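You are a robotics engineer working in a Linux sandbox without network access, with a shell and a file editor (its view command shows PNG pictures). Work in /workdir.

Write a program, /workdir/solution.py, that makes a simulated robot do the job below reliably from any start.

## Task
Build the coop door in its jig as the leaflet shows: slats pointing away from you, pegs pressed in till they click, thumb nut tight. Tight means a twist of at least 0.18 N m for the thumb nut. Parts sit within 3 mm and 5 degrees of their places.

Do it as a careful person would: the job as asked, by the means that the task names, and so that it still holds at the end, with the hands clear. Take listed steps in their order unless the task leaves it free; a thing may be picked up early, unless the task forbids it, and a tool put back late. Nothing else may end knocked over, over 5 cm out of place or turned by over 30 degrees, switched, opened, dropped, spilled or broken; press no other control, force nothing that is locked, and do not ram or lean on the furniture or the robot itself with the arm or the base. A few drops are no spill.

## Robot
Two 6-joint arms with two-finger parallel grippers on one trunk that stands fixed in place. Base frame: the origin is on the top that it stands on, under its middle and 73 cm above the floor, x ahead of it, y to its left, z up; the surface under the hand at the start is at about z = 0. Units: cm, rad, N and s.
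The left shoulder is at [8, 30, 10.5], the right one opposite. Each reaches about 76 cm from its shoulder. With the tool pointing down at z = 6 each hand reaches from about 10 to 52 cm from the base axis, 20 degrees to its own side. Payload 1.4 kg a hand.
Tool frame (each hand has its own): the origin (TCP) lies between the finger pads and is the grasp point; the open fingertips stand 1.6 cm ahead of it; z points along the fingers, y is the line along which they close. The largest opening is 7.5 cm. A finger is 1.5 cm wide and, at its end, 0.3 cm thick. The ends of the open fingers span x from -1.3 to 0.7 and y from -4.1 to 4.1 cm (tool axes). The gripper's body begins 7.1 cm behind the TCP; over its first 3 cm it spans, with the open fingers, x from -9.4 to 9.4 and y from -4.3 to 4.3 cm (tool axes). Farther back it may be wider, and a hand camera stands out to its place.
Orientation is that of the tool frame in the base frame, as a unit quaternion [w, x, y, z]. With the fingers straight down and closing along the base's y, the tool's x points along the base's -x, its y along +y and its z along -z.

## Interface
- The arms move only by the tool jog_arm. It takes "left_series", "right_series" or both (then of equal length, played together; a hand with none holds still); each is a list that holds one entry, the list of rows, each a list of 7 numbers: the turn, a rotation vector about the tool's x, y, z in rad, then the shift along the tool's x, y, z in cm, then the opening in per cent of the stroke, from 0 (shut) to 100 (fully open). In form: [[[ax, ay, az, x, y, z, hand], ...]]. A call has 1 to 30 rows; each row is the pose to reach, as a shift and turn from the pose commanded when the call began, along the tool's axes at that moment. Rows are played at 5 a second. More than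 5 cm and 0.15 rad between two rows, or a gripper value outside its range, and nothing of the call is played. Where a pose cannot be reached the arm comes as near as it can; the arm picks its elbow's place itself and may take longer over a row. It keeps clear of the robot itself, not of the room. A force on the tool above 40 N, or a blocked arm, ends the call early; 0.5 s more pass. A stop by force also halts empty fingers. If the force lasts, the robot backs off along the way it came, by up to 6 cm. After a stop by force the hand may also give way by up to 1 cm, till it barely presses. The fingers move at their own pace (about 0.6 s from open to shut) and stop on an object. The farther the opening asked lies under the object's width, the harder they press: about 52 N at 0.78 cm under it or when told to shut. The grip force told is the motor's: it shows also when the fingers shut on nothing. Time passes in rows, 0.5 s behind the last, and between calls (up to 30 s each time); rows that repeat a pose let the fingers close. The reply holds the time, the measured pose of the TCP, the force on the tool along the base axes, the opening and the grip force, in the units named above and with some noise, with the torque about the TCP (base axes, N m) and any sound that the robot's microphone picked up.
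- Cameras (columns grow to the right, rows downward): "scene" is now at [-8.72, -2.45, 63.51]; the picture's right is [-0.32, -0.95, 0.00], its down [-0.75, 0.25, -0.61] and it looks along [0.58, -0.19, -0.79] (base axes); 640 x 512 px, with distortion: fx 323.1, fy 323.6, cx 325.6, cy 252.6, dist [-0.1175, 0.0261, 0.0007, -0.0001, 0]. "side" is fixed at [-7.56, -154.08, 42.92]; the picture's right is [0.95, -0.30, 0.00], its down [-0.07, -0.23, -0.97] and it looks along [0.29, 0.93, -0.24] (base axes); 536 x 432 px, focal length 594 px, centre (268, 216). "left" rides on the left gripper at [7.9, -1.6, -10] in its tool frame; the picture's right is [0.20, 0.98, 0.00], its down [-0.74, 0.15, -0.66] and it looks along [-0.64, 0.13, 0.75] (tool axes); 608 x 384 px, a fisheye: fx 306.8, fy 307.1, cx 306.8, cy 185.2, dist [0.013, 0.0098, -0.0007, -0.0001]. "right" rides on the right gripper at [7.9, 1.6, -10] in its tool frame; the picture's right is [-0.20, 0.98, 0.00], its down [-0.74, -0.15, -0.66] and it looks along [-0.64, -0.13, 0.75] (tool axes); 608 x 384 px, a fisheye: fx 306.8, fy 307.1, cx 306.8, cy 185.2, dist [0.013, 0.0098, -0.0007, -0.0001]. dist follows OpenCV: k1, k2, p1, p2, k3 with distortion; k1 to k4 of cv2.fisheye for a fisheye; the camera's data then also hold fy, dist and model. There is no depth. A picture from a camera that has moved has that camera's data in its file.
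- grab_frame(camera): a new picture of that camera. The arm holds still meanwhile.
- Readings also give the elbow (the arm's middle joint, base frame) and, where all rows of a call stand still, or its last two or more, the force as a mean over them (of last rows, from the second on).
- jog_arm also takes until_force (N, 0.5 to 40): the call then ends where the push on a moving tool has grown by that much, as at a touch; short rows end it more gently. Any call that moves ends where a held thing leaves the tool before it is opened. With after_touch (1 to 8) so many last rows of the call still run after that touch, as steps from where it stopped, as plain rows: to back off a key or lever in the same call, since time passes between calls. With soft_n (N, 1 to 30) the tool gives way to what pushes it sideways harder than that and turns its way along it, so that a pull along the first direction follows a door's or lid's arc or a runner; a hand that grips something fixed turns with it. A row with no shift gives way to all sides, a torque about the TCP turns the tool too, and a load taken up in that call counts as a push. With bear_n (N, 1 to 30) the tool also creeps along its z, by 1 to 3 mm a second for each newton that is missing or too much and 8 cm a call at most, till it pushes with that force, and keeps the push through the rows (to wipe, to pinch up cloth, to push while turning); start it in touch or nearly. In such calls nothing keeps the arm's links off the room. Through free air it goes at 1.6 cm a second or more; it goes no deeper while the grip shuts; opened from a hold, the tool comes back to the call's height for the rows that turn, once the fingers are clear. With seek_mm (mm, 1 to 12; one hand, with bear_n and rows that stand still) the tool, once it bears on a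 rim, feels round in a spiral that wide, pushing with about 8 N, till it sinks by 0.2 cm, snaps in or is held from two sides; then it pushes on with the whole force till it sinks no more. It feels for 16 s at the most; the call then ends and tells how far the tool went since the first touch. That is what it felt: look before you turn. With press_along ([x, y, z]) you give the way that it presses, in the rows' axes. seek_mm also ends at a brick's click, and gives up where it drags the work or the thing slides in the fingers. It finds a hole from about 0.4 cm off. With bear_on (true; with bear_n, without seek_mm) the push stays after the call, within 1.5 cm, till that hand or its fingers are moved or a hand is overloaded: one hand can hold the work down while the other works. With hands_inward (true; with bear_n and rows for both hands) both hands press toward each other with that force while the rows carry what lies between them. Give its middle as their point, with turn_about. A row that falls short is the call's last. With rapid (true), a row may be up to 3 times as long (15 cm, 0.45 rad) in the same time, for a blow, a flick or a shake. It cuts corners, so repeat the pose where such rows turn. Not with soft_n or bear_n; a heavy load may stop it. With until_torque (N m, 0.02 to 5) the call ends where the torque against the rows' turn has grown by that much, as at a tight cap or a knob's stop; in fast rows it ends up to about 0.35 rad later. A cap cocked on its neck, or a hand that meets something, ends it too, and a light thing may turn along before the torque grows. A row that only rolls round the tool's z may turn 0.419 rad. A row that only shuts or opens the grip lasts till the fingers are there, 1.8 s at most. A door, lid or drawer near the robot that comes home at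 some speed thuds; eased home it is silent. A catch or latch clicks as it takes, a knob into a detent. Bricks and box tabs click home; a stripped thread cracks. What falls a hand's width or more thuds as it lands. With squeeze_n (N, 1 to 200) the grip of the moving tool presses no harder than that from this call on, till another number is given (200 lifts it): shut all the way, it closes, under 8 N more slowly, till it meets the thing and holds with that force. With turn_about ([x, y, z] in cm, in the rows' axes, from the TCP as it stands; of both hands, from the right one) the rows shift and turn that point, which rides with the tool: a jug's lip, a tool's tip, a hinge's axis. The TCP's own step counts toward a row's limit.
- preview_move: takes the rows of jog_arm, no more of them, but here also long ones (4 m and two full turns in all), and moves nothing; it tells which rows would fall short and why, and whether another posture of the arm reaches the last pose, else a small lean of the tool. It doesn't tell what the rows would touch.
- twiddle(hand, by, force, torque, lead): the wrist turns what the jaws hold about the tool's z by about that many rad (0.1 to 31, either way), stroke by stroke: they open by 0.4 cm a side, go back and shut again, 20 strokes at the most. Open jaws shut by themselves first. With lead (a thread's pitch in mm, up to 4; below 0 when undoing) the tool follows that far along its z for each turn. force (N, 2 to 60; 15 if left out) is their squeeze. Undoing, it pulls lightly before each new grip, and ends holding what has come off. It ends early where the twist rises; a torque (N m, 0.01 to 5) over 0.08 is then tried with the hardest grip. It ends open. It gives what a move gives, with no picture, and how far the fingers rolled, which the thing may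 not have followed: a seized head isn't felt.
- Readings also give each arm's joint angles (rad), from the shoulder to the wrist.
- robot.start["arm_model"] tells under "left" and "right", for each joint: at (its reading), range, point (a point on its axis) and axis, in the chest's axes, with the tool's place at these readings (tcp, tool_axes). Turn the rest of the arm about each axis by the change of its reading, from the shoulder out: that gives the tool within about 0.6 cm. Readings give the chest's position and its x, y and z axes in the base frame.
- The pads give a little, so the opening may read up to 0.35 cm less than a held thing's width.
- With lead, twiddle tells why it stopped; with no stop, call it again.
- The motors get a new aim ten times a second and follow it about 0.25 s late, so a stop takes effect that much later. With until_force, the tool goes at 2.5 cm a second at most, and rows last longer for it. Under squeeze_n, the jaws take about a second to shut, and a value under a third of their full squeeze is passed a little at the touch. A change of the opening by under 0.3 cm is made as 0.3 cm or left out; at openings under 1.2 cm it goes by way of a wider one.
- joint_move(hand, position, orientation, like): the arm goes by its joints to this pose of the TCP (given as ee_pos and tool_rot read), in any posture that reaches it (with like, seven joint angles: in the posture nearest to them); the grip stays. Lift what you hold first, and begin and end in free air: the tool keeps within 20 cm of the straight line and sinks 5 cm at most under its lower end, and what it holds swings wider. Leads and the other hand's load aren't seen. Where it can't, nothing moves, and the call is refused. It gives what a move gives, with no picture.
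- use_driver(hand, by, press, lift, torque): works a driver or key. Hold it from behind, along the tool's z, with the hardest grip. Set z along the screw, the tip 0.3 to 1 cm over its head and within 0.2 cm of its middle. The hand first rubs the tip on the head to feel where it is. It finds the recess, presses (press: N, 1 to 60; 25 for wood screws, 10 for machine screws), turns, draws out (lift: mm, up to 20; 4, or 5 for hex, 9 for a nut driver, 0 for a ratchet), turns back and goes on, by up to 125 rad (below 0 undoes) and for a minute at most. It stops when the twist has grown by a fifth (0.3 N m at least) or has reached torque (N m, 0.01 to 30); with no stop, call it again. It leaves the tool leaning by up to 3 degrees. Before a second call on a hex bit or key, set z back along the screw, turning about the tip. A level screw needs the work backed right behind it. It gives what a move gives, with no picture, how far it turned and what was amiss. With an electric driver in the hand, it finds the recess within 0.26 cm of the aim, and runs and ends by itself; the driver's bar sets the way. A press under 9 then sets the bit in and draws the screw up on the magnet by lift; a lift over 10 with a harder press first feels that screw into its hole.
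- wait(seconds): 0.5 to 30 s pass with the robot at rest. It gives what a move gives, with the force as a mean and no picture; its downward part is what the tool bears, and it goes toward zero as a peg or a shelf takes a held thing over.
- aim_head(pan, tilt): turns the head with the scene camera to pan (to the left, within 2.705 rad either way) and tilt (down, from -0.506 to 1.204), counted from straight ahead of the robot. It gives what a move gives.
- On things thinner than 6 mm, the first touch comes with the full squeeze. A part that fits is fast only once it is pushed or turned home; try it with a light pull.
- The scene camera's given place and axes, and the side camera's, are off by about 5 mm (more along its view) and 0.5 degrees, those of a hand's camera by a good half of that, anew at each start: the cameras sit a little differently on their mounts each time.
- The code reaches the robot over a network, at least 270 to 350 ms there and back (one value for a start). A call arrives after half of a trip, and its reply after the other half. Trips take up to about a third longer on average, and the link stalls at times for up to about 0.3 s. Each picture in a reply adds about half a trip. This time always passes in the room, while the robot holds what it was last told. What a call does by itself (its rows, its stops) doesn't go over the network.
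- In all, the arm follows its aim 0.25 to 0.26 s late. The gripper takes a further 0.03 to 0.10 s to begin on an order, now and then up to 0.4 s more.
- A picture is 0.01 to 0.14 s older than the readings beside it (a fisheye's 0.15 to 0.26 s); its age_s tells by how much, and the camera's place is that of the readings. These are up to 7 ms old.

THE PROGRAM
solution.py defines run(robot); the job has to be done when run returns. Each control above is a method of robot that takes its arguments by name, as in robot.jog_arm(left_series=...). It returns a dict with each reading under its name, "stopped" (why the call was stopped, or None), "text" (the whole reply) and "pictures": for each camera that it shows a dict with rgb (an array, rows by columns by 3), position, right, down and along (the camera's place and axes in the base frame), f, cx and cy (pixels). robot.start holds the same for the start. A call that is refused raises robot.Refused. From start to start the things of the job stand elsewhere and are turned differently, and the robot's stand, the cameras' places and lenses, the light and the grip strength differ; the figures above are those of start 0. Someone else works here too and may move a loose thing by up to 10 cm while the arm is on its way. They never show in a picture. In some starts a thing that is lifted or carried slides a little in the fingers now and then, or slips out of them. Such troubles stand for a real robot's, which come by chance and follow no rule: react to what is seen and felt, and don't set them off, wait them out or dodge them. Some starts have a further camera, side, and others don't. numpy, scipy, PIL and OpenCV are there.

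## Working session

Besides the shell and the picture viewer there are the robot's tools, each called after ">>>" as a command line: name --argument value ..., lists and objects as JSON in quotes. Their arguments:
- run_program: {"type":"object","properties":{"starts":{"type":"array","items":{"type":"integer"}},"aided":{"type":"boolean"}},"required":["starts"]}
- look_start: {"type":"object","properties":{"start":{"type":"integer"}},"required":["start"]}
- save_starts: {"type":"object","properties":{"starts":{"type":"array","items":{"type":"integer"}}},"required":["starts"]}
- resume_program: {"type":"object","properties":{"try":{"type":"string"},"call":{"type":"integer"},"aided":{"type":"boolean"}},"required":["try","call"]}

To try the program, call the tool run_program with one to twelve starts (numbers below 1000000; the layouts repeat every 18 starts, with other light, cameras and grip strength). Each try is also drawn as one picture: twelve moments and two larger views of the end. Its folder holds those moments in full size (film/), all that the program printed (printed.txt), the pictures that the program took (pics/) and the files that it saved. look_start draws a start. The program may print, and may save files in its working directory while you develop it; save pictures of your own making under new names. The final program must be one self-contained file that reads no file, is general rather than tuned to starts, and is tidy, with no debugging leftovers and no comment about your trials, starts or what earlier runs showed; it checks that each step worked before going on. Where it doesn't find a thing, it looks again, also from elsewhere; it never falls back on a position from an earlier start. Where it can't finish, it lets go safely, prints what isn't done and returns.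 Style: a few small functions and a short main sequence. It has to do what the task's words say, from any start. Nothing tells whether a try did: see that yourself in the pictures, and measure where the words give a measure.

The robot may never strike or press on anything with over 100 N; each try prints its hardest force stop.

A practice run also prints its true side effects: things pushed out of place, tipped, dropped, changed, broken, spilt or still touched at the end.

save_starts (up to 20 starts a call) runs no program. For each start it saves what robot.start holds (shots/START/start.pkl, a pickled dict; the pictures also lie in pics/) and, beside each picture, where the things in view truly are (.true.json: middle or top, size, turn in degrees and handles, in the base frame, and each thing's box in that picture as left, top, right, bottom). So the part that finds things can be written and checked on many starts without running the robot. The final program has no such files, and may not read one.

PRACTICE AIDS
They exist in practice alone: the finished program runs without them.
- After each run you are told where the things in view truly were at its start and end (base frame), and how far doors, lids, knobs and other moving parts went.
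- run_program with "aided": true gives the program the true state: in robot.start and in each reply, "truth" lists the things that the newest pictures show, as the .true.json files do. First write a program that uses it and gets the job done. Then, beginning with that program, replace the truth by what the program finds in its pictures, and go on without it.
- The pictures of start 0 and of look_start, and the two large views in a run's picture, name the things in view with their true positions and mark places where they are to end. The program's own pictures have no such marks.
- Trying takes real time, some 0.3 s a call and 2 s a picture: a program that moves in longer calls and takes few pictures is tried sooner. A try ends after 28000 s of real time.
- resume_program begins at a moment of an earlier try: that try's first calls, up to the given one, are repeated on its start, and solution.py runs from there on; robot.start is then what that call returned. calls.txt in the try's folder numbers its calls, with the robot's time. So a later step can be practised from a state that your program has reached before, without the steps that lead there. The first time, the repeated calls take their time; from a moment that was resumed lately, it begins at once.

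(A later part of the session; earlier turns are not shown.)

```bash
cd /workdir && cat src/30_arm.py src/40_calib.py src/50_find.py
```

```text
# ---------------------------------------------------------------- arms

JOINTS = [0, 1, 3, 4, 5, 6]
FRICTION = np.array([2.5, 4, 3, 7, 7, 10]) * 1e-3      # how far each joint trails its aim, rad
SHAKE = np.r_[np.repeat(np.linspace(2.2, 0.6, 8) * np.resize([1, -1], 8), 2), 0, 0]
# What an arm's readings are off by, as typical sizes: joint zeros, sag per N m, stand, camera mount, play.
ZEROS, SAG, STAND, MOUNT, PLAY = (slice(i, i + 6) for i in range(0, 30, 6))
SPREAD = np.r_[0.012, 0.02, 0.02, 0.04, 0.04, 0.05, 1e-6, 0.001, 0.001, 0.01, 0.01, 0.005, 2, 2, 0.8, 0.015, 0.015, 1e-6,
               [0.25] * 3, [0.005] * 3, [1e-6] * 3, [0.002] * 3]


class Arm:
    """One arm, driven in true poses by way of its fitted errors."""

    def __init__(self, robot, side):
        self.robot, self.side, self.reply = robot, side, robot.start
        model, chest = robot.start["arm_model"][side], np.array(robot.start["chest position"])
        self.zero, self.limits = np.array(model["at"])[JOINTS], np.array(model["range"])[JOINTS].T
        self.points, self.axes = np.array(model["point"])[JOINTS] + chest, np.array(model["axis"])[JOINTS]
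        self.axes /= norm(self.axes, axis=1, keepdims=True)
        self.home = from_axes(model["tool_axes"], model["tcp"] + chest)
        self.base = self.points[0]
        self.lens = View(robot.start["pictures"][side])
        self.mount = inv(self.reading()) @ self.lens.pose
        hide_hand(self.lens, self.reading(), 7.5)
        self.errors = np.zeros(len(SPREAD))
        self.q = self.joints(self.reading(), self.zero)      # the joint angles last aimed at
        self.opening, self.tone, self.sounds = 7.5, None, ""

    def read(self, name):
        return self.reply[f"{self.side}_{name}"]

    def reading(self):
        return pose(self.read("ee_pos"), Rotation.from_quat(np.roll(self.read("tool_rot"), -1)).as_rotvec())

    def chain(self, q):
        """Tool pose, joint places and joint axes of the ideal arm."""
        M, places, axes = np.eye(4), [], []
        for i, (point, axis) in enumerate(zip(self.points, self.axes)):
            link = pose(turn=(q[..., i] - self.zero[i])[..., None] * axis)
            link[..., :3, 3] = point - link[..., :3, :3] @ point
            M = M @ link
            places.append(M[..., :3, :3] @ point + M[..., :3, 3])
            axes.append(M[..., :3, :3] @ axis)
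        return M @ self.home, np.stack(places, -2), np.stack(axes, -2)

    def joints(self, goal, q, rounds=4):
        """Joint angles that bring the ideal arm nearest to the goal, starting from q."""
        q = np.broadcast_to(q, goal.shape[:-2] + (6,))
        for _ in range(rounds):
            M, places, axes = self.chain(q)
            turn = np.cross(M[..., :3, :3], goal[..., :3, :3], axis=-2).sum(-1) / 2
            miss = np.concatenate([goal[..., :3, 3] - M[..., :3, 3], 20 * turn], -1)
            rates = np.concatenate([np.cross(axes, M[..., None, :3, 3] - places), 20 * axes], -1)
            step = np.linalg.solve(rates @ np.swapaxes(rates, -1, -2) + 0.2 * np.eye(6), rates @ miss[..., None])[..., 0]
            step /= np.maximum(1, np.abs(step).max(-1, keepdims=True) / 0.5)
            q = np.clip(q + step, self.limits[0] + 0.03, self.limits[1] - 0.03)
        return q

    def weight(self, q):
        """The torque of the arm's own weight at each joint, N m."""
        M, places, axes = self.chain(q)
        lumps = [(1, 1.3, places[..., 1:3, :].mean(-2)), (2, 0.9, places[..., 2:4, :].mean(-2)),
                 (3, 0.47, places[..., 4, :]), (4, 0.37, places[..., 5, :]), (5, 0.75, carry(M, [[-2, 0, -9]])[..., 0, :])]
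        return sum((np.arange(6) <= last) * (axes * np.cross(at[..., None, :] - places, [0, 0, -0.098 * mass])).sum(-1)
                   for last, mass, at in lumps)

    def stand(self, errors):
        return pose(self.base + errors[STAND][:3], errors[STAND][3:]) @ pose(-self.base)

    def true(self, q, errors=None, weight=None):
        """Where the tool really is at these joint readings."""
        errors = self.errors if errors is None else errors
        weight = self.weight(q) if weight is None else weight
        return self.stand(errors) @ self.chain(q + errors[ZEROS] + errors[SAG] * weight + errors[PLAY] * np.tanh(weight / 0.05))[0]

    def eye(self, errors=None):
        """The hand camera's pose in the tool frame."""
        errors = self.errors if errors is None else errors
        return self.mount @ pose(errors[MOUNT][:3], errors[MOUNT][3:])

    def solve(self, goal, q=None):
        """Joint readings that truly bring the tool to the goal, and whether they do."""
        if q is None:
            way = goal[..., :2, 3] - 18 * goal[..., :2, 2] - self.base[:2]
            bearing = np.arctan2(way[..., 1], way[..., 0])
            roll = np.radians(wrap(np.degrees(bearing - np.arctan2(-goal[..., 0, 1], goal[..., 1, 1]))))
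            mirror = self.axes[0, 2]
            q = np.stack(np.broadcast_arrays(mirror * bearing, 0.4, 1.3, 0.9, 1.57, mirror * np.clip(roll, -1.9, 1.9)), -1)
        for rounds in (6, 6, 3):
            q = self.joints(goal @ inv(self.true(q)) @ self.chain(q)[0], q, rounds)
        return q, np.abs((self.true(q) - goal) * [20, 20, 20, 1]).max((-1, -2)) < 0.03

    def aim(self):
        """The true pose last aimed at."""
        return self.true(self.q)

    def where(self):
        """The true pose by the last reading."""
        return self.true(self.joints(self.reading(), self.q))

    def note(self, reply):
        self.reply = reply
        self.sounds += reply["text"]
        return reply

    def play(self, rows, **options):
        """Runs rows of joint angles. False if the arm was stopped on the way."""
        for first in range(0, len(rows), 30):
            part = np.array(rows[first:first + 30])
            steps = twist(inv(self.chain(self.q)[0]) @ self.chain(part)[0])
            series = np.c_[steps, np.full(len(part), self.opening / 7.5 * 100)].tolist()
            self.q = part[-1]
            if self.note(self.robot.jog_arm(**{self.side + "_series": [series]}, **options))["stopped"]:
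                self.sync()
                return False
        return True

    def sync(self):
        self.q = self.joints(self.reading(), self.q, 8)

    def rows(self, waypoints, pace):
        """Rows from the present aim through joint waypoints, at most pace cm apart."""
        rows = [self.q]
        for q in waypoints:
            step = np.diff(self.chain(np.linspace(rows[-1], q, 9))[0], axis=0)
            need = max(norm(step[:, :3, 3], axis=1).max() / pace, norm(step[:, :3, :3], axis=(1, 2)).max() / 0.17)
            rows += list(np.linspace(rows[-1], q, int(8 * need) + 2)[1:])
        return rows[1:]

    def shake(self, q, size=1.0):
        """Rows that rock the joints about q, less and less, so that friction leaves them there."""
        return list(q + size * SHAKE[:, None] * FRICTION * [1, 1, -1, 1, 1, 1])

    def follow(self, waypoints, pace=3.0, settle=False):
        """Goes through joint waypoints in free air."""
        rows = self.rows(waypoints, pace)
        if not self.play(rows + (self.shake(rows[-1]) if settle else rows[-1:])):
            return False
        if settle:
            self.sync()
        return True

    def line(self, goal):
        """Joint waypoints of the straight way to the goal."""
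        begin = self.aim()
        whole = twist(inv(begin) @ goal)
        parts = np.linspace(0, 1, int(max(norm(whole[3:]) / 3, norm(whole[:3]) / 0.12)) + 2)[1:, None]
        return list(self.solve(begin @ pose(parts * whole[3:], parts * whole[:3]), self.q)[0])

    def move(self, goal, pace=3.0, settle=False):
        return self.follow(self.line(goal), pace, settle)

    def settle(self, goal, pace=1.5, within=0.1):
        """Comes to rest at the goal, in free air. Returns how far off it is."""
        for _ in range(2):
            self.move(goal, pace, True)
            off = norm((self.where() - goal)[:3, 3])
            if not within < off < 0.6:
                break
        return off

    def grip(self, opening, **options):
        self.opening = opening
        self.play([self.q] * 5, **options)
        return self.read("gripper_width")

    def snap(self):
        """A picture of the hand's camera, with its true pose and the joint readings that go with it."""
        view = View(self.robot.grab_frame(camera=self.side)["pictures"][self.side])
        view.q = self.joints(view.pose @ inv(self.mount), self.q)
        view.pose = self.true(view.q) @ self.eye()
        return view


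# ---------------------------------------------------------------- measuring the arms' errors

FINGERTIPS = np.array([[0.6, -3.92, 1.45], [0.6, 3.92, 1.45]])


def table_tone(view):
    """The commonest colour on the table top."""
    _, tones, clear = view.plan(*TABLE, 0, 0.7)
    bins = np.arange(0.04, 0.45, 0.005)
    count = ndimage.gaussian_filter(np.histogram2d(*tones[clear][:, 1:].T, bins=[bins, bins])[0], 3, mode="constant")
    return np.r_[0, bins[list(np.unravel_index(count.argmax(), count.shape))]].astype(np.float32)


def surface_height(ring):
    """The height of the surface with these tones, or None if it is no plain, known one."""
    light, red, yellow = np.median(ring, 0)
    if (np.ptp(np.percentile(ring, [4, 96], axis=0), axis=0) > [0.45, 0.2, 0.3]).any():
        return None
    for height, fits in ((FRAME_TOP, red > 0.3), (SLAT_THICK, yellow > 0.3 and 0 < red < 0.2),
                         (BLOCK_TOP, -0.08 < red < -0.02 and -0.14 < yellow < -0.05 and light > -0.3),
                         (0.0, max(abs(red), abs(yellow)) < 0.05)):
        if fits:
            return height


def find_dots(view, middle, reach=24, step=0.08):
    """Holes and knots: their pixels, and the heights of the surfaces they lie in."""
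    points, tones, clear = view.plan(middle - reach, middle + reach, middle[2], step)
    eye = view.pose[:3, 3]
    clear &= norm(points[..., :2] - eye[:2], axis=2) < 1.9 * (eye[2] - middle[2])
    light = np.ascontiguousarray(tones[..., 0])
    depth = cv2.morphologyEx(light, cv2.MORPH_BLACKHAT, np.ones((int(1.6 / step) | 1,) * 2, np.uint8))
    labels = ndimage.label((depth > 0.3) & (depth > 0.45 * ndimage.maximum_filter(depth, int(0.9 / step))))[0]
    dots, pad = [], int(0.5 / step)
    for number, box in enumerate(ndimage.find_objects(labels), 1):
        sizes = [(s.stop - s.start) * step for s in box]
        box = tuple(slice(max(s.start - pad, 0), s.stop + pad) for s in box)
        if not (0.25 < min(sizes) and max(sizes) < min(1.4, 1.5 * min(sizes)) and clear[box].all()):
            continue
        away = ndimage.distance_transform_edt(labels[box] != number) * step
        ring = tones[box][(away > 0.25) & (away < 0.45)]
        height = surface_height(ring) if depth[box][away == 0].max() > 0.45 else None
        if height is not None:
            dark = np.clip(1 - np.exp(light[box] - np.median(ring[:, 0])) - 0.15, 0, 0.4) * (away < 0.2)
            if dark.any():
                dots.append([*view.pixel((points[box] * dark[..., None]).sum((0, 1)) / dark.sum()), height])
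    return np.reshape(dots, (-1, 3))


def match_dots(seen, known, reach, near):
    """For each seen dot the index of the known one (or -1), after the common shift that pairs the most."""
    if not len(seen):
        return np.zeros(0, int)
    gaps = (known - seen[:, None]) * [1, 1, 50]
    shifts = np.r_[np.zeros((1, 3)), gaps[norm(gaps, axis=2) < reach]]
    misses = norm(gaps - shifts[:, None, None], axis=3)
    best = misses[(np.minimum(misses.min(2), near).sum(1) + 0.15 * norm(shifts, axis=1)).argmin()]
    return np.where(best.min(1) < near, best.argmin(1), -1)


def find_fingertips(arm, views):
    """The pixels of the open fingers' ends, from what stays dark in all the views."""
    light = np.percentile([view.rgb.mean(2) for view in views], 75, axis=0)
    tips = []
    for u, v in views[0].project(carry(inv(arm.mount), FINGERTIPS)).astype(int):
        patch = cv2.resize(light[v - 22:v + 23, u - 22:u + 23], None, fx=5, fy=5, interpolation=cv2.INTER_CUBIC)
        labels = ndimage.label(patch < (np.median(patch[:25]) + np.percentile(patch[-25:], 10)) / 2)[0]
        rows, columns = np.nonzero(labels == np.bincount(labels[labels > 0]).argmax())
        tips.append([u - 22.4 + columns[rows < rows.min() + 10].mean() / 5, v - 22.4 + rows.min() / 5])
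    return np.array(tips)


def fit_errors(arm, views, sights, marks, anchors, tips):
    """Fits the arm's errors so that all sights (view, mark, pixel) of each mark agree. Returns the misses in pixels.

    The first marks are also drawn to their anchors (x, y, doubt).
    """
    which, mark, pixels = sights[:, 0].astype(int), sights[:, 1].astype(int), sights[:, 2:]
    q, lens = np.array([view.q for view in views]), views[0]
    weight, rays, seen, trust = arm.weight(q), lens.ray(pixels), np.unique(mark), np.ones(len(sights))
    tied = seen[seen < len(anchors)]

    def misses(errors):
        eyes = (arm.true(q, errors, weight) @ arm.eye(errors))[which]
        way = np.einsum("nij,nj->ni", eyes[:, :3, :3], rays)
        far = (marks[mark, 2] - eyes[:, 2, 3]) / way[:, 2]
        share = trust / far ** 4
        for axis in (0, 1):
            spots = eyes[:, axis, 3] + far * way[:, axis]
            marks[seen, axis] = np.bincount(mark, share * spots)[seen] / np.bincount(mark, share)[seen]
        return lens.project(np.einsum("nji,nj->ni", eyes[:, :3, :3], marks[mark] - eyes[:, :3, 3])) - pixels

    def residuals(x):
        dots = misses(x * SPREAD) * np.sqrt(trust)[:, None]
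        ties = (marks[tied, :2] - anchors[tied, :2]) / anchors[tied, 2:] * np.sqrt(np.minimum(np.bincount(mark, trust)[tied], 1))[:, None]
        fingers = lens.project(carry(inv(arm.eye(x * SPREAD)), FINGERTIPS)) - tips
        return np.r_[dots.ravel() / 0.7, ties.ravel(), fingers.ravel() / 0.7, x]

    for scale in (6, 2, 1.2):
        arm.errors = SPREAD * least_squares(residuals, arm.errors / SPREAD, max_nfev=3).x
        trust = 1 / (1 + (norm(misses(arm.errors), axis=1) / scale) ** 2)
    return norm(misses(arm.errors), axis=1)


def calibrate(arm, views, holes, doubt):
    """Fits the arm's errors to the dots in its views, taking them in one by one. The first ones show the known holes."""
    marks, sights, tips = holes.copy(), np.zeros((0, 4)), find_fingertips(arm, views)
    anchors, misses = np.c_[holes[:, :2], np.full(len(holes), doubt)], np.zeros(0)
    for number, view in enumerate(views):
        view.pose = arm.true(view.q) @ arm.eye()
        dots = find_dots(view, view.ground(view.centre - [0, 70], SLAT_THICK))
        dots = dots[(dots[:, 2] != FRAME_TOP) | (holes[0, 2] == FRAME_TOP)]
        seen = view.ground(dots[:, :2], dots[:, 2])
        pairs = match_dots(seen, marks, *((5.0, 1.7) if len(sights) < 8 else (2.0, 0.8 + doubt)))
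        for dot, place, mark in zip(dots, seen, pairs):
            if mark < 0 and dot[2] != FRAME_TOP:
                mark, marks = len(marks), np.r_[marks, [place]]
            if mark >= 0:
                sights = np.r_[sights, [[number, mark, *dot[:2]]]]
        if len(sights) > 2:
            misses = fit_errors(arm, views, sights, marks, anchors, tips)
    for view in views:
        view.pose = arm.true(view.q) @ arm.eye()
    return marks, sights, misses, tips


# ---------------------------------------------------------------- finding things

LYING = np.array([3, 3, 0, 0, 0, 0.5])      # how far a fit may shift and turn a thing that lies flat


def outline(view, pieces, M):
    """Points on a thing's outline as the camera sees it (in the thing's axes), with their outward picture normals."""
    eye, points, normals = view.pose[:3, 3], [], []
    shadows = [((carry(M, p) - eye)[:, :2] / np.maximum(eye[2] - carry(M, p)[:, 2:], 0.1)).astype(np.float32) for p in pieces]
    spacing = np.clip(np.ptp(np.concatenate(pieces)) / 30, 0.2, 0.6)
    for piece, shadow in zip(pieces, shadows):
        hull = piece[cv2.convexHull(shadow, returnPoints=False)[:, 0]]
        for a, b in zip(hull, np.roll(hull, -1, 0)):
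            count = int(np.ceil(norm(b - a) / spacing))
            for point in a + (b - a) * ((np.arange(count) + 0.5) / count)[:, None]:
                way = carry(M, [point])[0] - eye
                if not any(cv2.pointPolygonTest(cv2.convexHull(other), tuple(way[:2] / max(-way[2], 0.1)), False) > 0
                           for other in shadows if other is not shadow):
                    points.append(point)
                    normals.append((b - a) / norm(b - a))
    points = np.array(points)
    along = view.pixel(carry(M, points + 0.01 * np.array(normals))) - view.pixel(carry(M, points))
    return points, along[:, ::-1] * [-1, 1] / norm(along, axis=1, keepdims=True)


def find_edges(view, kind, pixels, normals, reach):
    """How far out along each normal the kind's colour ends, whether that place is in view and whether it ends there."""
    steps = np.arange(-np.ceil(reach) - 3, np.ceil(reach) + 3.1, 0.5)
    tones, clear = view.sample(pixels[:, None] + steps[:, None] * normals[:, None])
    inside, weights = tones[:, :3].mean(1), [0.4 if kind.tones[0] else 0, 1, 1]
    alike = clear[:, 0] & (kind.likeness(*inside.T) > 0.5)
    own = np.median(inside[alike], 0) if alike.sum() > 3 else kind.tones
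    contrast = (own - tones[:, -3:].mean(1)) * weights
    contrast = np.where(clear[:, -1:] & (norm(contrast, axis=1, keepdims=True) > 0.04), contrast, kind.tones * weights)
    size = np.maximum(norm(contrast, axis=1), 0.06)
    drop = -ndimage.gaussian_filter1d((tones * weights * contrast[:, None]).sum(2) / size[:, None] ** 2, 2, axis=1, order=1)
    clear = ndimage.minimum_filter1d(clear, 7, axis=1)
    rows, at = np.arange(len(pixels)), (drop * clear * np.exp(-0.5 * (steps / reach) ** 2))[:, 4:-4].argmax(1) + 4
    before, peak, after = (drop[rows, at + i] for i in (-1, 0, 1))
    shift = steps[at] + 0.5 * np.clip((after - before) / np.maximum(2 * (2 * peak - before - after), 1e-9), -1, 1)
    within = kind.likeness(*(sum(tones[rows, np.maximum(at - i, 0)] for i in (4, 5, 6)) / 3).T)
    return shift, clear[:, len(steps) // 2], clear[rows, at] & (peak > 0.04) & (within > 0.3)


def find_hole(view, M, reach=0.7, step=0.04):
    """The middle of a dark round hole near the origin of M, in its plane; None if none is in clear view."""
    x, y = np.mgrid[-reach - 0.8:reach + 0.8:step, -reach - 0.8:reach + 0.8:step]
    points = carry(M, np.dstack([x, y, 0 * x]))
    tones, clear = view.sample(view.pixel(points))
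    light, r = np.exp(tones[..., 0]), np.hypot(*np.ogrid[-19:20, -19:20]) * step
    core, ring = (cv2.filter2D(light, -1, np.float32(part / part.sum())) for part in (r < 0.35, (r > 0.55) & (r < 0.75)))
    best = np.unravel_index(np.where(np.hypot(x, y) < reach, core / ring, 9).argmin(), x.shape)
    away = np.hypot(x - x[best], y - y[best])
    if core[best] > 0.65 * ring[best] or not clear[away < 0.7].all():
        return None
    dark = ramp(light, 0.8 * ring[best], 0.5 * (ring[best] + core[best])) * (away < 0.62)
    return (points * dark[..., None]).sum((0, 1)) / dark.sum()


def fit_pose(view, kind, guess, freedom=LYING, reaches=(1.0, 0.5, 0.25, 0.15)):
    """Moves a thing's pose till its outline and holes lie on the picture's.

    Returns the pose, the share of the outline in view, and the share of that which the picture bears out.
    """
    x, M = np.zeros(6), guess
    for reach in reaches:
        points, normals = outline(view, kind.pieces, M)
        pixels = view.pixel(carry(M, points))
        scale = view.focal[0] / np.median(norm(carry(M, points) - view.pose[:3, 3], axis=1))
        shift, shown, found = find_edges(view, kind, pixels, normals, max(reach * scale, 2))
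        if found.sum() < 6:
            return M, shown.mean(), 0.0
        targets = (pixels + shift[:, None] * normals)[found]
        holes = [(hole, find_hole(view, M @ pose(hole))) for hole in kind.holes if reach < 0.3]
        holes = np.reshape([pair for pair in holes if pair[1] is not None], (-1, 2, 3))

        def residuals(x):
            M = guess @ pose(*(x * freedom).reshape(2, 3))
            edges = ((view.pixel(carry(M, points[found])) - targets) * normals[found]).sum(1)
            edges /= (1 + (edges / max(0.8, 0.4 * reach * scale)) ** 2) ** 0.25
            return np.r_[edges, 8 * (view.pixel(carry(M, holes[:, 0])) - view.pixel(holes[:, 1])).ravel(), x]

        x = least_squares(residuals, x, max_nfev=8).x
        M = guess @ pose(*(x * freedom).reshape(2, 3))
    found[found] = np.abs(residuals(x)[:found.sum()]) < 1.1
    ends = np.abs(points[:, 1]) < 0.47 * kind.width
    agreed = [(found & shown & part).sum() / max((shown & part).sum(), 1) for part in (True, ends)]
    return M, min(shown.mean(), 2 * shown[ends].mean()), min(agreed[0], agreed[1] + 0.15)


def candidates(view, kind, level):
    """Rough poses at which the kind's footprint matches its colour in the view from above."""
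    step, eye = np.clip(kind.width / 8, 0.2, 0.5), view.pose[:3, 3]
    reach = 2.2 * (eye[2] - level)
    low, high = np.maximum(TABLE[0], eye[:2] - reach), np.minimum(TABLE[1], eye[:2] + reach)
    points, tones, clear = view.plan(low, high, level + kind.height / 2, step)
    clear &= norm(points[..., :2] - eye[:2], axis=2) < reach
    votes = np.float32((kind.likeness(*np.moveaxis(tones, -1, 0)) - 0.4) * clear)
    half = int((kind.length / 2 + 2.5) / step)
    yaws = np.arange(0, 360 if kind is PEG else min(kind.period, 180), min(45, 140 / kind.length))
    scores = []
    for yaw in yaws:
        shape = np.zeros((2 * half + 1,) * 2, np.uint8)
        for piece in kind.pieces:
            corners = carry(flat(0, 0, 0, yaw), piece)[:, 1::-1] / step + half
            cv2.fillConvexPoly(shape, cv2.convexHull(np.int32(16 * corners)), 1, shift=4)
        away = ndimage.distance_transform_edt(1 - shape) * step
        ring = (away > 0.3) & (away < 0.4 + 3 * step)
        scores.append(cv2.filter2D(votes, -1, np.float32(shape / shape.sum() - ring / ring.sum()), borderType=cv2.BORDER_CONSTANT))
    best, turn, found = np.max(scores, 0), np.argmax(scores, 0), []
    while best.max() > 0.38 and len(found) < 12:
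        at = np.unravel_index(best.argmax(), best.shape)
        found.append(flat(*points[at][:2], level, yaws[turn[at]]))
        local = np.abs(carry(inv(found[-1]), points))
        best[(local[..., 0] < 0.5 * kind.length + 0.5) & (local[..., 1] < 0.5 * kind.width + 0.8)] = 0
    return found


def same(kind, M, other):
    """Whether two things of a kind can't lie at both of these poses."""
    x, y, z = np.abs((inv(M) @ other)[:3, 3])
    return x < 0.7 * kind.length and y < 0.8 * kind.width and z < 1


def find(view, kind, level=0.0):
    """The poses of all things of this kind that lie at the level in good view."""
    found = []
    for guess in candidates(view, kind, level):
        fits = [fit_pose(view, kind, guess @ about(2, turn)) for turn in np.arange(0.0, kind.period, 180)]
        M, shown, agreed = max(fits, key=lambda fit: fit[2])
        bored = kind is not NUT or find_hole(view, M @ up(NUT_THICK), 0.3) is not None
        if shown > 0.6 and agreed > (0.84 if kind is PEG else 0.6) and bored and not any(same(kind, M, other) for other in found):
            found.append(M)
    return found


def largest_patch(view, low, height, gap, test):
    """The points of a level plane that make the largest patch whose tones pass the test, bridging gaps of some cells."""
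    points, tones, clear = view.plan(low, TABLE[1], height, 0.25)
    passed = ndimage.binary_opening(clear & test(*np.moveaxis(cv2.GaussianBlur(tones, (0, 0), 0.7), -1, 0)))
    labels, count = ndimage.label(ndimage.binary_dilation(passed, iterations=gap))
    labels *= passed
    return points[labels == 1 + np.bincount(labels.ravel())[1:].argmax()][:, :2] if count else np.zeros((0, 2))


def find_frame(view):
    """The pose of the red door frame, its long side across x; None if it isn't in full view."""
    patch = largest_patch(view, TABLE[0], FRAME_TOP, 1, lambda light, red, yellow: red > 0.27)
    middle, sides, angle = cv2.minAreaRect(np.float32(patch))
    return flat(*middle, 0, wrap(angle, 90)) if np.abs(np.sort(sides) - [23, 32]).max() < 2.5 else None


def find_leaflet(view, frame):
    """The pose of the pale leaflet that leans behind the jig, from its foot; None if it isn't in view."""
    patch = largest_patch(view, frame[:2, 3] + [13, -45], 0, 6,
                          lambda light, red, yellow: (light > -0.1) & (abs(red + 0.095) < 0.04) & (abs(yellow + 0.135) < 0.045))
    if len(patch) < 2000:
        return None
    front = np.percentile(patch[:, 0], 0.5)
    foot = patch[patch[:, 0] < front + 4, 1]
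    return flat(front - 0.5, (foot.min() + foot.max()) / 2) @ about(1, LEAFLET_LEAN)
```

```bash
cd /workdir && cat src/60_plan.py src/70_bench.py
```

```text
# ---------------------------------------------------------------- planning

def gaps(points, solids):
    """Each point's distance from the nearest solid (a pose, and points whose bounding box it fills)."""
    least, spread = np.full(points.shape[:-1], 8.0), points.reshape(-1, 3)
    low, high = spread.min(0) - 8, spread.max(0) + 8
    for M, corners in solids:
        if (carry(M, corners).min(0) < high).all() and (carry(M, corners).max(0) > low).all():
            out = np.abs(carry(inv(M), points) - (corners.min(0) + corners.max(0)) / 2) - np.ptp(corners, axis=0) / 2
            least = np.minimum(least, norm(np.maximum(out, 0), axis=-1) + np.minimum(out.max(-1), 0))
    return least


def skin(kind):
    """Points along the edges of a kind's bounding box."""
    corners = box(*np.transpose([kind.points.min(0), kind.points.max(0)]))
    return np.concatenate(np.linspace(corners[:4], corners[4:], int(kind.length / 1.2) + 2))


def clearance(arm, q, opening, solids, cargo=np.zeros((0, 3)), tips_free=0.0):
    """The least room round the arm, its hand and its cargo (points in the tool frame) at each set of joint angles.

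    The lowest 'tips_free' cm of room over the table are not asked of the fingers and the cargo.
    """
    near = np.r_[finger_points(opening, 3).reshape(-1, 3), cargo]
    balls = np.r_[np.c_[near, np.zeros(len(near))], BODY, [[*arm.mount[:3, 3] + [0.6, 0, -0.7], 1.9]]]
    places = carry(arm.stand(arm.errors), arm.chain(q)[1])
    links = np.stack([places[:, 4], places[:, 3], 0.7 * places[:, 3] + 0.3 * places[:, 2]], 1)
    points = np.concatenate([carry(arm.true(q), balls[:, :3]), links], 1)
    floor = points[..., 2] + np.r_[np.full(len(near), tips_free), np.zeros(points.shape[1] - len(near))]
    return (np.minimum(gaps(points, solids), floor) - np.r_[balls[:, 3], 3.8, 3.8, 3.2]).min(1)


def leeway(arm, q):
    """How far the nearest joint is from the end of its range, in degrees."""
    return np.degrees(np.minimum(q - arm.limits[0], arm.limits[1] - q).min(-1))


def route(arm, end, solids, cargo):
    """Joint waypoints to the joint angles 'end': straight there if that is clear, else over the top or drawn in."""
    ends = np.array([arm.q, end])
    poses, routes, worst = arm.true(ends), [[end]], []
    for height in (9, 12, 16):
        tops = arm.solve(up(np.maximum(height - poses[:, 2, 3], 0)) @ poses, ends)[0]
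        drawn = [np.r_[q[0], 0.1, 1.6, 1.1, q[4:]] for q in tops]
        routes += [[*tops, end], [tops[0], *drawn, tops[1], end]]
    rooms = clearance(arm, ends, arm.opening, solids, cargo)
    for waypoints in routes:
        rows = np.array(arm.rows(waypoints, 1.2))
        wanted = (rooms - 0.2 + 0.15 * norm(arm.true(rows)[:, None, :3, 3] - poses[:, :3, 3], axis=2)).min(1)
        worst.append((clearance(arm, rows, arm.opening, solids, cargo) - np.minimum(wanted, 2)).min())
        if worst[-1] > 0:
            break
    return routes[int(np.argmax(worst))]


def rate(arm, tools, opening, solids):
    """How good each tool pose is to work at: room round it (1 cm counts in full) and joint range. Below 0 is unfit."""
    q, reached = arm.solve(tools)
    above, also = arm.solve(up(HOVER) @ tools, q)
    score, good = np.full(len(tools), -9.0), reached & also
    if good.any():
        room = clearance(arm, q[good], opening, solids, tips_free=0.9)
        room = np.minimum(room, clearance(arm, (q + above)[good] / 2, opening, solids))
        score[good] = np.minimum(room, 1) - np.clip(1 - np.minimum(leeway(arm, q), leeway(arm, above))[good] / 12, 0, 1) * 0.3
    return score


def grips(places, height, yaws, tilts, leans=0):
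    """Tool poses, in a thing's axes, for every mix of places along it, yaws, tilts and leans."""
    x, yaw, tilt, lean = combos(places, yaws, tilts, leans)
    return flat(x, 0, height + abs(lean) / 120, yaw) @ about(0, lean) @ pinch(0, 0, 0, 0, tilt)


HOVER = 3.5
HEAD = carry(PEG_LYING, [[0, 0, 3.2]])[0]
# The grips with which each kind is built in, best first, and those that only serve to lay it down elsewhere.
WORK_GRIPS = {BRACE: grips(0, 0.9, [0, 180], [15, 25, 5]), SLAT: grips(-4, 0.8, 0, [15, 8, 22]),
              PEG: grips(HEAD[0], HEAD[2], 0, 42), NUT: grips(0, 1.05, np.arange(22.5, 360, 45), 0),
              BUTTON: np.r_[grips(1.7, 0.8, 0, [10, 0, 20]), grips(-1.7, 0.8, 180, [10, 0, 20])]}
SPARE_GRIPS = {BRACE: grips([0, -3, 3, -6, 6], 0.95, [0, 180], [0, 20, 35, -15]),
               SLAT: grips([0, -3, 3, -6, 6], 0.9, [0, 180], [0, 20, 35]),
               PEG: grips(HEAD[0], HEAD[2], [0, 180, 20, -20, 160, -160, 40, -40, 140, -140], [0, 15, -20, 30, 44], [0, -20, 20]),
               NUT: grips(0, 0.95, np.arange(22.5, 360, 45), [0, 20, -20, 35, 44]),
               BUTTON: grips([0, -2, 2], 0.9, [0, 180, 25, -25, 155, -155], [0, 20, -20, 35, 44])}
SPARE_GRIPS[BUTTON] = np.r_[SPARE_GRIPS[BUTTON], grips(0, 0.9, [90, -90], [0, 20, 35, 44])]


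def span(kind, grip):
    """How wide a kind is between the fingers of a grip."""
    part = kind.pieces[0] if kind.length < 5 else box((-0.7, 0.7), (-kind.width / 2, kind.width / 2), (0, 1))
    return np.ptp(part @ grip[:3, 1]) if abs(grip[0, 1]) < 0.95 else kind.length


class Plan:
    """How to take a thing: the arm, the grip in the thing's axes, the opening, and the spot to lay it at, if any."""

    def __init__(self, score, arm=None, grip=None, opening=None, spot=None):
        self.score, self.arm, self.grip, self.opening, self.spot = score, arm, grip, opening, spot


def plan_grip(arm, kind, M, solids):
    """The best work grip on a thing at M."""
    work, opening = WORK_GRIPS[kind], kind.width + 1.3
    score = rate(arm, M @ work, opening, solids) - np.linspace(0, 0.03, len(work))
    return Plan(score.max(), arm, work[score.argmax()], opening)


def free_spots(arm, kind, solids):
    """Free places on the table where the arm could take such a thing with a work grip, and their scores."""
    bearing, radius, turn = combos(np.arange(-100, 91, 5), np.arange(22, 46, 3), np.arange(-90, 91, 30 if kind.length < 9 else 15))
    spots = flat(*(arm.base[:2, None] + radius * [np.cos(np.radians(bearing)), np.sin(np.radians(bearing))]), 0, bearing + turn)
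    points = carry(spots, skin(kind))
    inland = np.minimum(points[..., :2] - TABLE[0], TABLE[1] - points[..., :2]).min((1, 2)) - 4
    room = np.minimum(gaps(points, solids).min(1), inland)
    keep = np.argsort(np.random.default_rng(0).random(len(room)) - np.minimum(room, 3.5))[:min(500, (room > 1).sum())]
    worth = np.minimum(room[keep] / 3, rate(arm, spots[keep] @ WORK_GRIPS[kind][0], kind.width + 1.3, solids))
    return spots[keep][worth > 0.3], worth[worth > 0.3]


def plan_relay(arms, kind, M, solids):
    """The best way to move a thing from M to a spot from which the first arm can build it in."""
    (spots, worth), spare, best = free_spots(arms[0], kind, solids), SPARE_GRIPS[kind], Plan(-9)
    spans = np.round([span(kind, grip) for grip in spare], 1)
    awkward = (np.abs(spare[:, 0, 1]) * 0.6 * (kind is not NUT) + np.abs(spare[:, 2, 1]) * 0.6 + (1 + spare[:, 2, 2]) / 2
               + np.abs(carry(spare, [PAD])[:, 0, 0] - HEAD[0] * (kind is PEG)) / 30)
    for arm, margin in [(arm, margin) for arm in arms for margin in (1.3, 0.6) if len(spots)]:
        openings, taking = np.minimum(spans + margin + (arm.side == "left"), 7.5), np.zeros(len(spare))
        for opening in np.unique(openings):
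            taking[openings == opening] = rate(arm, M @ spare[openings == opening], opening, solids)
        taking = np.minimum(taking, margin - 0.3) - awkward
        for i in np.argsort(-taking)[:12]:
            if taking[i] > best.score + 0.05:
                laying = np.minimum(rate(arm, spots @ spare[i], openings[i], solids), worth)
                score = taking[i] + np.minimum(laying - 0.5, 0) + 0.2 * (laying - 1) - norm(spots[:, :2, 3] - M[:2, 3], axis=1) / 300
                best = max(best, Plan(score.max(), arm, spare[i], openings[i], spots[score.argmax()]), key=lambda plan: plan.score)
    return best


def lookouts(arm, points, solids, near):
    """Joint angles from which the hand's camera shows the points: close, steep and like the tool pose 'near' first."""
    yaw, tilt, slant, far = combos(np.arange(0, 360, 20), [-15, 0, 20, 40], [15, 27, 40], [16, 20, 25, 31])
    aims = arm.mount[:3, 3] * [1, 0, 1] + far[:, None] * np.c_[-np.sin(np.radians(slant)), 0 * far, np.cos(np.radians(slant))]
    tools = tool(*points.mean(0), yaw, tilt) @ pose(-aims)
    shown = arm.lens.sample(arm.lens.project(carry(inv(tools @ arm.eye()), points)))[1].mean(1)
    score = 4 * shown - far / 20 - np.maximum(tilt + slant - 20, 0) / 50 - norm((tools - near)[:, :3, :3], axis=(1, 2)) / 4
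    q, reached = arm.solve(tools)
    score, q = score[reached], q[reached]
    if len(q):
        score += 5 * np.minimum(clearance(arm, q, 7.5, solids) - 1.8, 0)
    return q[np.argsort(-score)]


# ---------------------------------------------------------------- the bench: what lies where

POLE, FOOT, FOOT_PLATE = box((-5, 5), (-5, 5), (0, 12)), box((-4.5, 4.5), (-4.5, 4.5), (0, 15)), box((-4, 4), (-10, 10), (0, 0.4))
PARKED = {"left": [0, -0.3, 1.6, 0.6, 1.57, 0], "right": [-1.3, -0.3, 1.6, 0.6, 1.57, 0]}
# Views for measuring an arm and searching the table: bearing and distance from its foot, height, yaw from the bearing, tilt.
FRAME_VIEWS = [(4, -7, 14, -20, 0), (4, -5, 14, 0, 12), (8, -3, 12, -60, 0), (-5, -3, 12, 70, 0), (0, -1, 12, -95, -25),
               (5, 2, 12, 95, -35), (0, 3, 12, 0, 38)]      # bearing and distance count from the frame's
TABLE_VIEWS = {"right": [(-12, 24, 14, 0, 0), (-20, 42, 13, 0, 20), (-28, 32, 12, -80, 0), (-35, 46, 13, 0, 30), (-38, 24, 13, 0, 5),
                         (-48, 38, 12, 70, 25), (-55, 42, 13, 0, 15), (-62, 24, 14, 0, 0), (-75, 32, 12, -80, 20), (-82, 36, 12, 0, 30),
                         (-92, 24, 13, 0, 0), (-60, 26, 12, 90, 0), (-20, 22, 12, -90, 0), (30, 22, 13, 90, 0)],
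               "left": [(-20, 24, 14, 0, 5), (-35, 30, 14, 0, 0), (-5, 22, 14, 0, 0), (-5, 36, 12, 0, 30), (-10, 42, 13, 0, 10),
                        (-20, 36, 13, -70, 0), (-12, 30, 11, -95, -10), (-30, 26, 13, 60, 10), (-28, 40, 10, 20, 40), (-42, 36, 13, 0, 0)]}


class Thing:
    """A loose thing, where it was last seen and from how far."""

    def __init__(self, kind, M, distance=99.0):
        self.kind, self.pose, self.distance = kind, M, distance


class Bench:
    def __init__(self, robot):
        self.robot, self.things, self.frame = robot, [], None
        self.right, self.left = self.arms = Arm(robot, "right"), Arm(robot, "left")
        self.fixed = [(flat(0, 0), POLE)] + [(flat(*arm.base[:2]), part) for arm in self.arms for part in (FOOT, FOOT_PLATE)]

    def all(self, kind):
        return [thing for thing in self.things if thing.kind is kind]

    def solids(self, but=None):
        return self.fixed + [(thing.pose, piece) for thing in self.things if thing is not but for piece in thing.kind.pieces]

    def go(self, arm, end, cargo=np.zeros((0, 3)), settle=False):
        """Takes an arm to joint angles, after parking the other one."""
        other = self.left if arm is self.right else self.right
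        if end is not PARKED[arm.side]:
            self.park(other)
        for _ in range(3):
            if arm.follow(route(arm, end, self.solids(), cargo), settle=settle):
                return
            arm.move(up(3) @ arm.aim(), 1.0)
        raise Trouble(f"the {arm.side} arm's way is blocked")

    def travel(self, arm, goal, cargo=np.zeros((0, 3)), settle=False):
        self.go(arm, arm.solve(goal)[0], cargo, settle)

    def park(self, arm):
        if np.abs(arm.q - PARKED[arm.side]).max() > 0.05:
            self.go(arm, PARKED[arm.side])

    def snap(self, arm):
        view = arm.snap()
        view.balance(arm.tone)
        hide_hand(view, view.pose @ inv(arm.eye()), arm.read("gripper_width"))
        return view

    def notice(self, view, kinds):
        """Brings the list of things up to date with a picture. Returns those it shows."""
        shown = []
        for M, corners in self.fixed:
            view.hide(carry(M, corners))
        for kind in kinds:
            for M in find(view, kind):
                new = Thing(kind, M, norm(M[:3, 3] - view.pose[:3, 3]))
                old = [thing for thing in self.all(kind) if thing not in shown and same(kind, M, thing.pose)]
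                closer = [thing for thing in old if thing.distance < 0.75 * new.distance and norm((thing.pose - M)[:3, 3]) < 1.5]
                shown.append(closer[0] if closer else new)
                self.things = [thing for thing in self.things if thing not in old] + shown[-1:]
            for thing in self.all(kind):
                middle = 0.6 * skin(kind) + 0.4 * kind.points.mean(0)
                tones, clear = view.sample(view.pixel(carry(thing.pose, middle))[None])
                near = norm(thing.pose[:3, 3] - view.pose[:3, 3]) < 1.7 * view.pose[2, 3]
                if thing not in shown and near and clear.mean() > 0.9 and kind.likeness(*tones[0].T).mean() < 0.15:
                    self.things.remove(thing)
        return shown

    def overview(self, pan=-0.25, tilt=0.92):
        """A picture of the head's camera, with the arms out of the way."""
        for arm in self.arms:
            self.park(arm)
        self.robot.aim_head(pan=pan, tilt=tilt)
        view = View(self.robot.grab_frame(camera="scene")["pictures"]["scene"])
        view.balance(table_tone(view))
        return view

    def find_jig(self):
        for pan, tilt in ((-0.25, 0.92), (-0.5, 0.8), (0, 1.0)):
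            view = self.overview(pan, tilt)
            frame = find_frame(view)
            leaflet = None if frame is None else find_leaflet(view, frame)
            if leaflet is not None:
                self.frame = frame
                self.fixed += [(frame, part) for part in JIG] + [(leaflet, LEAFLET)]
                return self.notice(view, [BRACE, SLAT, BLOCK])
        raise Trouble("the frame and the leaflet aren't to be seen")

    def tour(self, arm, stations):
        """Pictures of the hand's camera from stations round the arm's foot."""
        arm.opening = 7.5
        for bearing, radius, height, yaw, tilt in stations:
            x, y = arm.base[:2] + radius * np.array([np.cos(np.radians(bearing)), np.sin(np.radians(bearing))])
            q, reached = arm.solve(tool(x, y, height, bearing + yaw, tilt))
            if reached and clearance(arm, q[None], 7.5, self.fixed)[0] > 2:
                self.go(arm, q, settle=True)
                yield arm.snap()

    def measure(self, arm, stations, holes, doubt):
        """Fits an arm's errors on a tour of the stations. Returns the tour's pictures."""
        views = list(self.tour(arm, stations))
        arm.tone = np.median([table_tone(view) for view in views], 0)
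        for view in views:
            view.balance(arm.tone)
        DEV[arm.side] = calibrate(arm, views, holes, doubt), arm.errors      # DEV
        for view in views:
            hide_hand(view, view.pose @ inv(arm.eye()), 7.5)
        return views

    def survey(self):
        """Finds the jig and the parts, and measures both arms' errors."""
        self.find_jig()
        holes = np.concatenate([carry(thing.pose, SLAT.holes) for thing in self.all(SLAT)])
        for view in self.measure(self.left, TABLE_VIEWS["left"], holes, 0.7):
            self.notice(view, [SLAT])
        x, y = self.frame[:2, 3] - self.right.base[:2]
        stations = list(np.add(FRAME_VIEWS, [np.degrees(np.arctan2(y, x)), np.hypot(x, y), 0, 0, 0])) + TABLE_VIEWS["right"]
        for view in self.measure(self.right, stations, carry(self.frame, HOLES), 0.03):
            self.notice(view, [PEG, BUTTON, NUT, BLOCK])

    def search(self, kind):
        """Looks all over the table for a kind of thing."""
        self.notice(self.overview(), [BRACE, SLAT, BUTTON])
        for arm in self.arms:
            for view in self.tour(arm, TABLE_VIEWS[arm.side]) if not self.all(kind) else []:
                view.balance(arm.tone)
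                hide_hand(view, view.pose @ inv(arm.eye()), 7.5)
                self.notice(view, KINDS)
                if self.all(kind):
                    return

    def look(self, arm, thing, near):
        """Looks at a thing from close by. Returns it as it lies now, or None if it is gone."""
        arm.opening = 7.5
        stations = lookouts(arm, carry(thing.pose, skin(thing.kind)), self.solids(), near)
        for _ in range(3):
            if len(stations):
                self.go(arm, stations[0], settle=True)
                thing.distance = 99.0
                shown = [new for new in self.notice(self.snap(arm), KINDS if arm is self.right else [SLAT]) if new.kind is thing.kind]
                apart = [norm((new.pose - thing.pose)[:3, 3]) for new in shown]
                if shown and min(apart) < 0.4 * thing.kind.length + 1:
                    return shown[int(np.argmin(apart))]
                if thing not in self.things:
                    return None
                stations = stations[np.abs(stations - stations[0]).max(1) > 0.5]
        self.things.remove(thing)
```

```bash
cd /workdir && cat src/75_carry.py src/80_steps.py dev/e3.py dev/tail.py dev/lib.py dev/build.sh; ls runs
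```

```text
# ---------------------------------------------------------------- taking and carrying

class Held:
    """A thing in a hand: its pose in the tool frame, and the opening at which it was gripped."""

    def __init__(self, arm, kind, M):
        self.arm, self.kind, self.pose, self.width = arm, kind, M, arm.read("gripper_width")

    def there(self):
        return abs(self.arm.read("gripper_width") - self.width) < 0.3 * self.width

    def tool_for(self, goal):
        """The tool pose that puts the thing at the goal."""
        return goal @ inv(self.pose)

    def where(self):
        return self.arm.where() @ self.pose


class Lost(Exception):
    """The thing has left the hand, or has to be taken anew."""


def pick(bench, thing, plan):
    """Grips a thing and lifts it."""
    arm, grip = plan.arm, thing.pose @ plan.grip
    arm.opening = plan.opening
    bench.travel(arm, up(HOVER) @ grip)
    if arm.settle(grip, within=0.15) < 0.6:
        arm.grip(0)
        held = Held(arm, thing.kind, inv(plan.grip) @ pose(thing.pose[:3, :3].T @ (grip - arm.where())[:3, 3] * [1, 0, 1]))
        print('   pick', thing.kind.name, thing.pose[:2, 3], round(heading(thing.pose)), 'score %.2f' % plan.score, 'off', (arm.where() - grip)[:3, 3], 'width', held.width)      # DEV
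        if 0.75 * thing.kind.width - 0.2 < held.width < plan.opening - 0.15:
            bench.things.remove(thing)
            arm.move(up(HOVER) @ grip, 1.2)
            if held.there():
                return held
        arm.grip(plan.opening)
    arm.move(up(HOVER) @ grip, 1.2)
    raise Lost


def bring(bench, held, goal, settle=True):
    """Carries a thing to a pose in free air."""
    bench.travel(held.arm, held.tool_for(goal), carry(held.pose, skin(held.kind)), settle)
    if not held.there():
        raise Lost


def let_go(held, margin=1.0):
    held.arm.grip(min(held.width + margin, 7.5))
    held.arm.move(up(HOVER) @ held.arm.aim(), 1.2)


def lay(bench, held, spot):
    """Puts a thing down on the table."""
    bring(bench, held, up(HOVER) @ spot, False)
    held.arm.move(held.tool_for(up(0.05) @ spot), 1.0, True)
    bench.things.append(Thing(held.kind, spot))
    let_go(held, 1.4)


def make_plan(bench, thing):
    solids = bench.solids(thing)
    plan = plan_grip(bench.right, thing.kind, thing.pose, solids)
    arms = bench.arms if thing.pose[1, 3] > 0 else [bench.right]
    return plan if plan.score > 0.25 else plan_relay(arms, thing.kind, thing.pose, solids)


def choose(bench, kind):
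    """The thing of a kind to take next, and how: one that can be built in as it lies, else the easiest to move."""
    things = sorted(bench.all(kind), key=lambda thing: norm(thing.pose[:2, 3] - bench.frame[:2, 3]))
    direct = [plan_grip(bench.right, kind, thing.pose, bench.solids(thing)).score > 0.25 for thing in things]
    plans = []
    for thing in [thing for thing, fit in zip(things, direct) if fit] or things:
        plans.append((thing, make_plan(bench, thing)))
        if plans[-1][1].score > 0.25:
            break
    return max(plans, key=lambda pair: pair[1].score)


def fetch(bench, kind):
    """Takes a thing of this kind in a work grip, after laying it down more handily where that is needed."""
    for _ in range(8):
        if not bench.all(kind):
            bench.search(kind)
        if not bench.all(kind):
            raise Trouble(f"no {kind.name} is to be found")
        thing, first = choose(bench, kind)
        if first.score < -1.5:
            raise Trouble(f"the {kind.name} is out of reach")
        thing = bench.look(first.arm, thing, thing.pose @ first.grip)
        plan = make_plan(bench, thing) if thing else None
        if plan and plan.arm is first.arm:
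            held = pick(bench, thing, plan)
            if plan.spot is None:
                return held
            lay(bench, held, plan.spot)
    raise Lost


def check_hold(bench, held, freedom, reaches=(1.0, 0.5, 0.25, 0.15)):
    """Measures how the thing sits in the hand. Returns the picture."""
    view = bench.snap(held.arm)
    hand = view.pose @ inv(held.arm.eye())
    M, shown, agreed = fit_pose(view, held.kind, hand @ held.pose, np.array(freedom), reaches)
    print('   hold', held.kind.name, 'shown %.2f agreed %.2f' % (shown, agreed), twist(inv(hand @ held.pose) @ M) * [57.3, 57.3, 57.3, 1, 1, 1])      # DEV
    if agreed > 0.5:
        held.pose = inv(hand) @ M
    return view


# ---------------------------------------------------------------- the steps

def glide(held, goals, pace=0.5, rock=0.0):
    """Takes a held thing through poses, whatever it touches, and then rocks it there. Returns where it is from the last."""
    arm = held.arm
    rows = arm.rows(arm.solve(held.tool_for(np.array(goals)), arm.q)[0], pace)
    arm.play(rows + (arm.shake(rows[-1], rock) if rock else rows[-1:]))
    off = (inv(goals[-1]) @ held.where())[:3, 3]
    print('   glide', off, np.degrees(twist(inv(goals[-1]) @ held.where())[:3]), 'F', arm.read('wrist_force'), arm.read('ft_torque'), arm.read('gripper_width'))      # DEV
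    return off


def fit_brace(bench):
    """Sets the brace's far end into its corner, then lowers the other."""
    held = fetch(bench, BRACE)
    seats = bench.frame @ flat(0, 0, BRACE_SEAT, np.array([-58.0, 122.0]))
    seat = seats[rate(held.arm, held.tool_for(up(3) @ seats), 3.2, bench.solids()).argmax()]
    bring(bench, held, up(4) @ seat)
    check_hold(bench, held, [1.5, 0.1, 0.3, 0, 0.08, 0.01])
    way = -np.sign(held.pose[0, 0])
    tip = flat(way * BRACE.length / 2, 0)

    def slanted(ahead, height, pitch, yaw=0.0):
        return seat @ tip @ flat(way * ahead, 0, height, yaw) @ about(1, way * pitch) @ inv(tip)

    held.arm.settle(held.tool_for(slanted(-0.6, 0.5, 4.5)))
    glide(held, [slanted(0.25, 0.4, 4.5)], rock=0.6)
    glide(held, [slanted(0.2, 0.15, 2.5), slanted(0.1, 0, 0)], rock=0.6)
    let_go(held)


def fit_slat(bench, groove):
    """Lays a slat into its groove and draws it back against the stop."""
    held, seat = fetch(bench, SLAT), bench.frame @ flat(0, groove, FRAME_TOP)
    bring(bench, held, up(2.5) @ seat)
    check_hold(bench, held, [1.5, 0.1, 0.3, 0, 0.08, 0.01])
    held.arm.settle(held.tool_for(seat @ flat(0.3, 0, 0.7)))
    glide(held, [seat @ flat(0.3, 0, -0.03)], rock=0.6)
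    glide(held, [seat @ flat(-0.12, 0, -0.03)], rock=0.6)
    let_go(held, 0.9)
    bench.fixed += [(seat, piece) for piece in SLAT.pieces]


def persist(step, *args):
    """Does a step, anew where its part gets lost on the way."""
    for _ in range(5):
        try:
            return step(*args)
        except Lost:
            print('   LOST')      # DEV
    raise Trouble("a part keeps getting away")


np.set_printoptions(suppress=True, linewidth=200, precision=2)
def report(bench, tag):
    v = bench.robot.grab_frame(camera='right')
    print(tag, len(bench.robot.log), [(t['name'][-5:], t['centre'], t['yaw'], t['tilt']) for t in v.get('truth') or [] if abs(t['centre'][0] - 37) < 14 and abs(t['centre'][1] + 19) < 16])
    keep(bench)
def keep(bench):
    import copy
    DEV.setdefault('states', {})[len(bench.robot.log)] = dict(frame=bench.frame, fixed=list(bench.fixed), things=[(KINDS.index(t.kind), t.pose, t.distance) for t in bench.things],
        arms=[dict(errors=a.errors, q=a.q, opening=a.opening, tone=a.tone, reply={k: v for k, v in a.reply.items() if k != 'pictures'}) for a in bench.arms])
def run(robot):
    bench = Bench(robot); bench.survey(); keep(bench)
    for a in bench.arms: m = DEV[a.side][0][2]; print(a.side, len(m), np.percentile(m, [50, 90]), np.degrees(a.errors[:6]), a.errors[12:15])
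    print('frame', bench.frame[:2, 3], len(robot.log))
    for t in bench.things: print('  ', t.kind.name, t.pose[:2, 3], round(heading(t.pose)), round(t.distance))
    persist(fit_brace, bench); report(bench, 'brace')
    for g in GROOVES: persist(fit_slat, bench, g); report(bench, 'slat')


# ---------------------------------------------------------------- DEV
import pickle as _pk, time as _tm, traceback as _tb
class Logger:
    def __init__(s, robot): s._r = robot; s.start = robot.start; s.log = []; s.Refused = robot.Refused; s.truth = robot.start.get('truth')
    def __getattr__(s, name):
        def call(**k):
            r = getattr(s._r, name)(**k)
            e = dict(r); e['pictures'] = {c: {a: b for a, b in p.items() if a != 'rgb'} for c, p in (r.get('pictures') or {}).items()}
            s.log.append(dict(name=name, args=k, reply=e))
            if r.get('truth'): s.truth = r['truth']
            if r.get('stopped'): print('  [%d] %s stopped: %s' % (len(s.log), name, r['stopped']))
            return r
        return call
_run = run
DEV = {}
_print = print
np.set_printoptions(suppress=True, linewidth=220, precision=2)
def print(*a):
    with open('out.txt', 'a') as f: _print('[%d]' % len(DEV['robot'].log), *a, file=f)
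def run(robot):
    r = Logger(robot); DEV['robot'] = r; t = _tm.process_time()
    try: _run(r)
    except Exception as e: print(_tb.format_exc()); _print('CRASH', repr(e)[:100])
    finally:
        _pk.dump(dict(start=robot.start, log=r.log, extra={k: v for k, v in DEV.items() if k != 'robot'}), open('log.pkl', 'wb'))
        _print('calls', len(r.log), 'cpu %.0f' % (_tm.process_time() - t))
import sys,glob,pickle,json,time,os
from PIL import Image
for f in sorted(glob.glob('/workdir/src/[0-9]*.py')): exec(compile(open(f).read(),f,'exec'))
np.set_printoptions(suppress=True,linewidth=220,precision=2)
def load(run):
    D=pickle.load(open(f'/workdir/runs/{run}/log.pkl','rb')); fs=sorted((f for f in glob.glob(f'/workdir/runs/{run}/pics/*.png') if not os.path.basename(f).startswith('000')),key=lambda f:int(os.path.basename(f).split('_')[0])); i=0
    for e in D['log']:
        for c,p in e['reply']['pictures'].items():
            assert c in fs[i],(c,fs[i]); p['file']=fs[i]; i+=1
    return D
def pic(p):
    p=dict(p)
    if 'rgb' not in p: p['rgb']=np.array(Image.open(p['file']).convert('RGB'))
    return p
class Still:
    class Refused(Exception): pass
    def __init__(s,start): s.start=start
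def pics(D,cam): return [e['reply']['pictures'][cam] for e in D['log'] if cam in e['reply']['pictures']]
def truth(D):
    best=[]
    for e in D['log']:
        t=e['reply'].get('truth')
        if t and len(t)>len(best): best=t
    return best
def save(a,f='/workdir/tmp/a.png'): Image.fromarray(np.clip(a,0,255).astype(np.uint8)).save(f)
def tile(ims,cols):
    h=max(i.shape[0] for i in ims); w=max(i.shape[1] for i in ims); W=np.zeros((h*(-(-len(ims)//cols)),w*cols,3),np.float32)
    for k,i in enumerate(ims): W[k//cols*h:k//cols*h+i.shape[0],k%cols*w:k%cols*w+i.shape[1]]=i
    return W
#!/bin/bash
# usage: dev/build.sh [extra files...]   (dev build, with logger)
cd /workdir; cat src/[0-9]*.py "$@" dev/tail.py > solution.py; python3 -m py_compile solution.py && wc -l solution.py
002_start2
003_start2
004_start0
004_start5
005_start0
006_start10
006_start5
006_start7
007_start10
007_start23
007_start7
008_start2
008_start23
009_start16
009_start17
009_start2
009_start8
010_start2
011_start16
011_start17
011_start2
011_start8
012_start16
012_start17
012_start2
```

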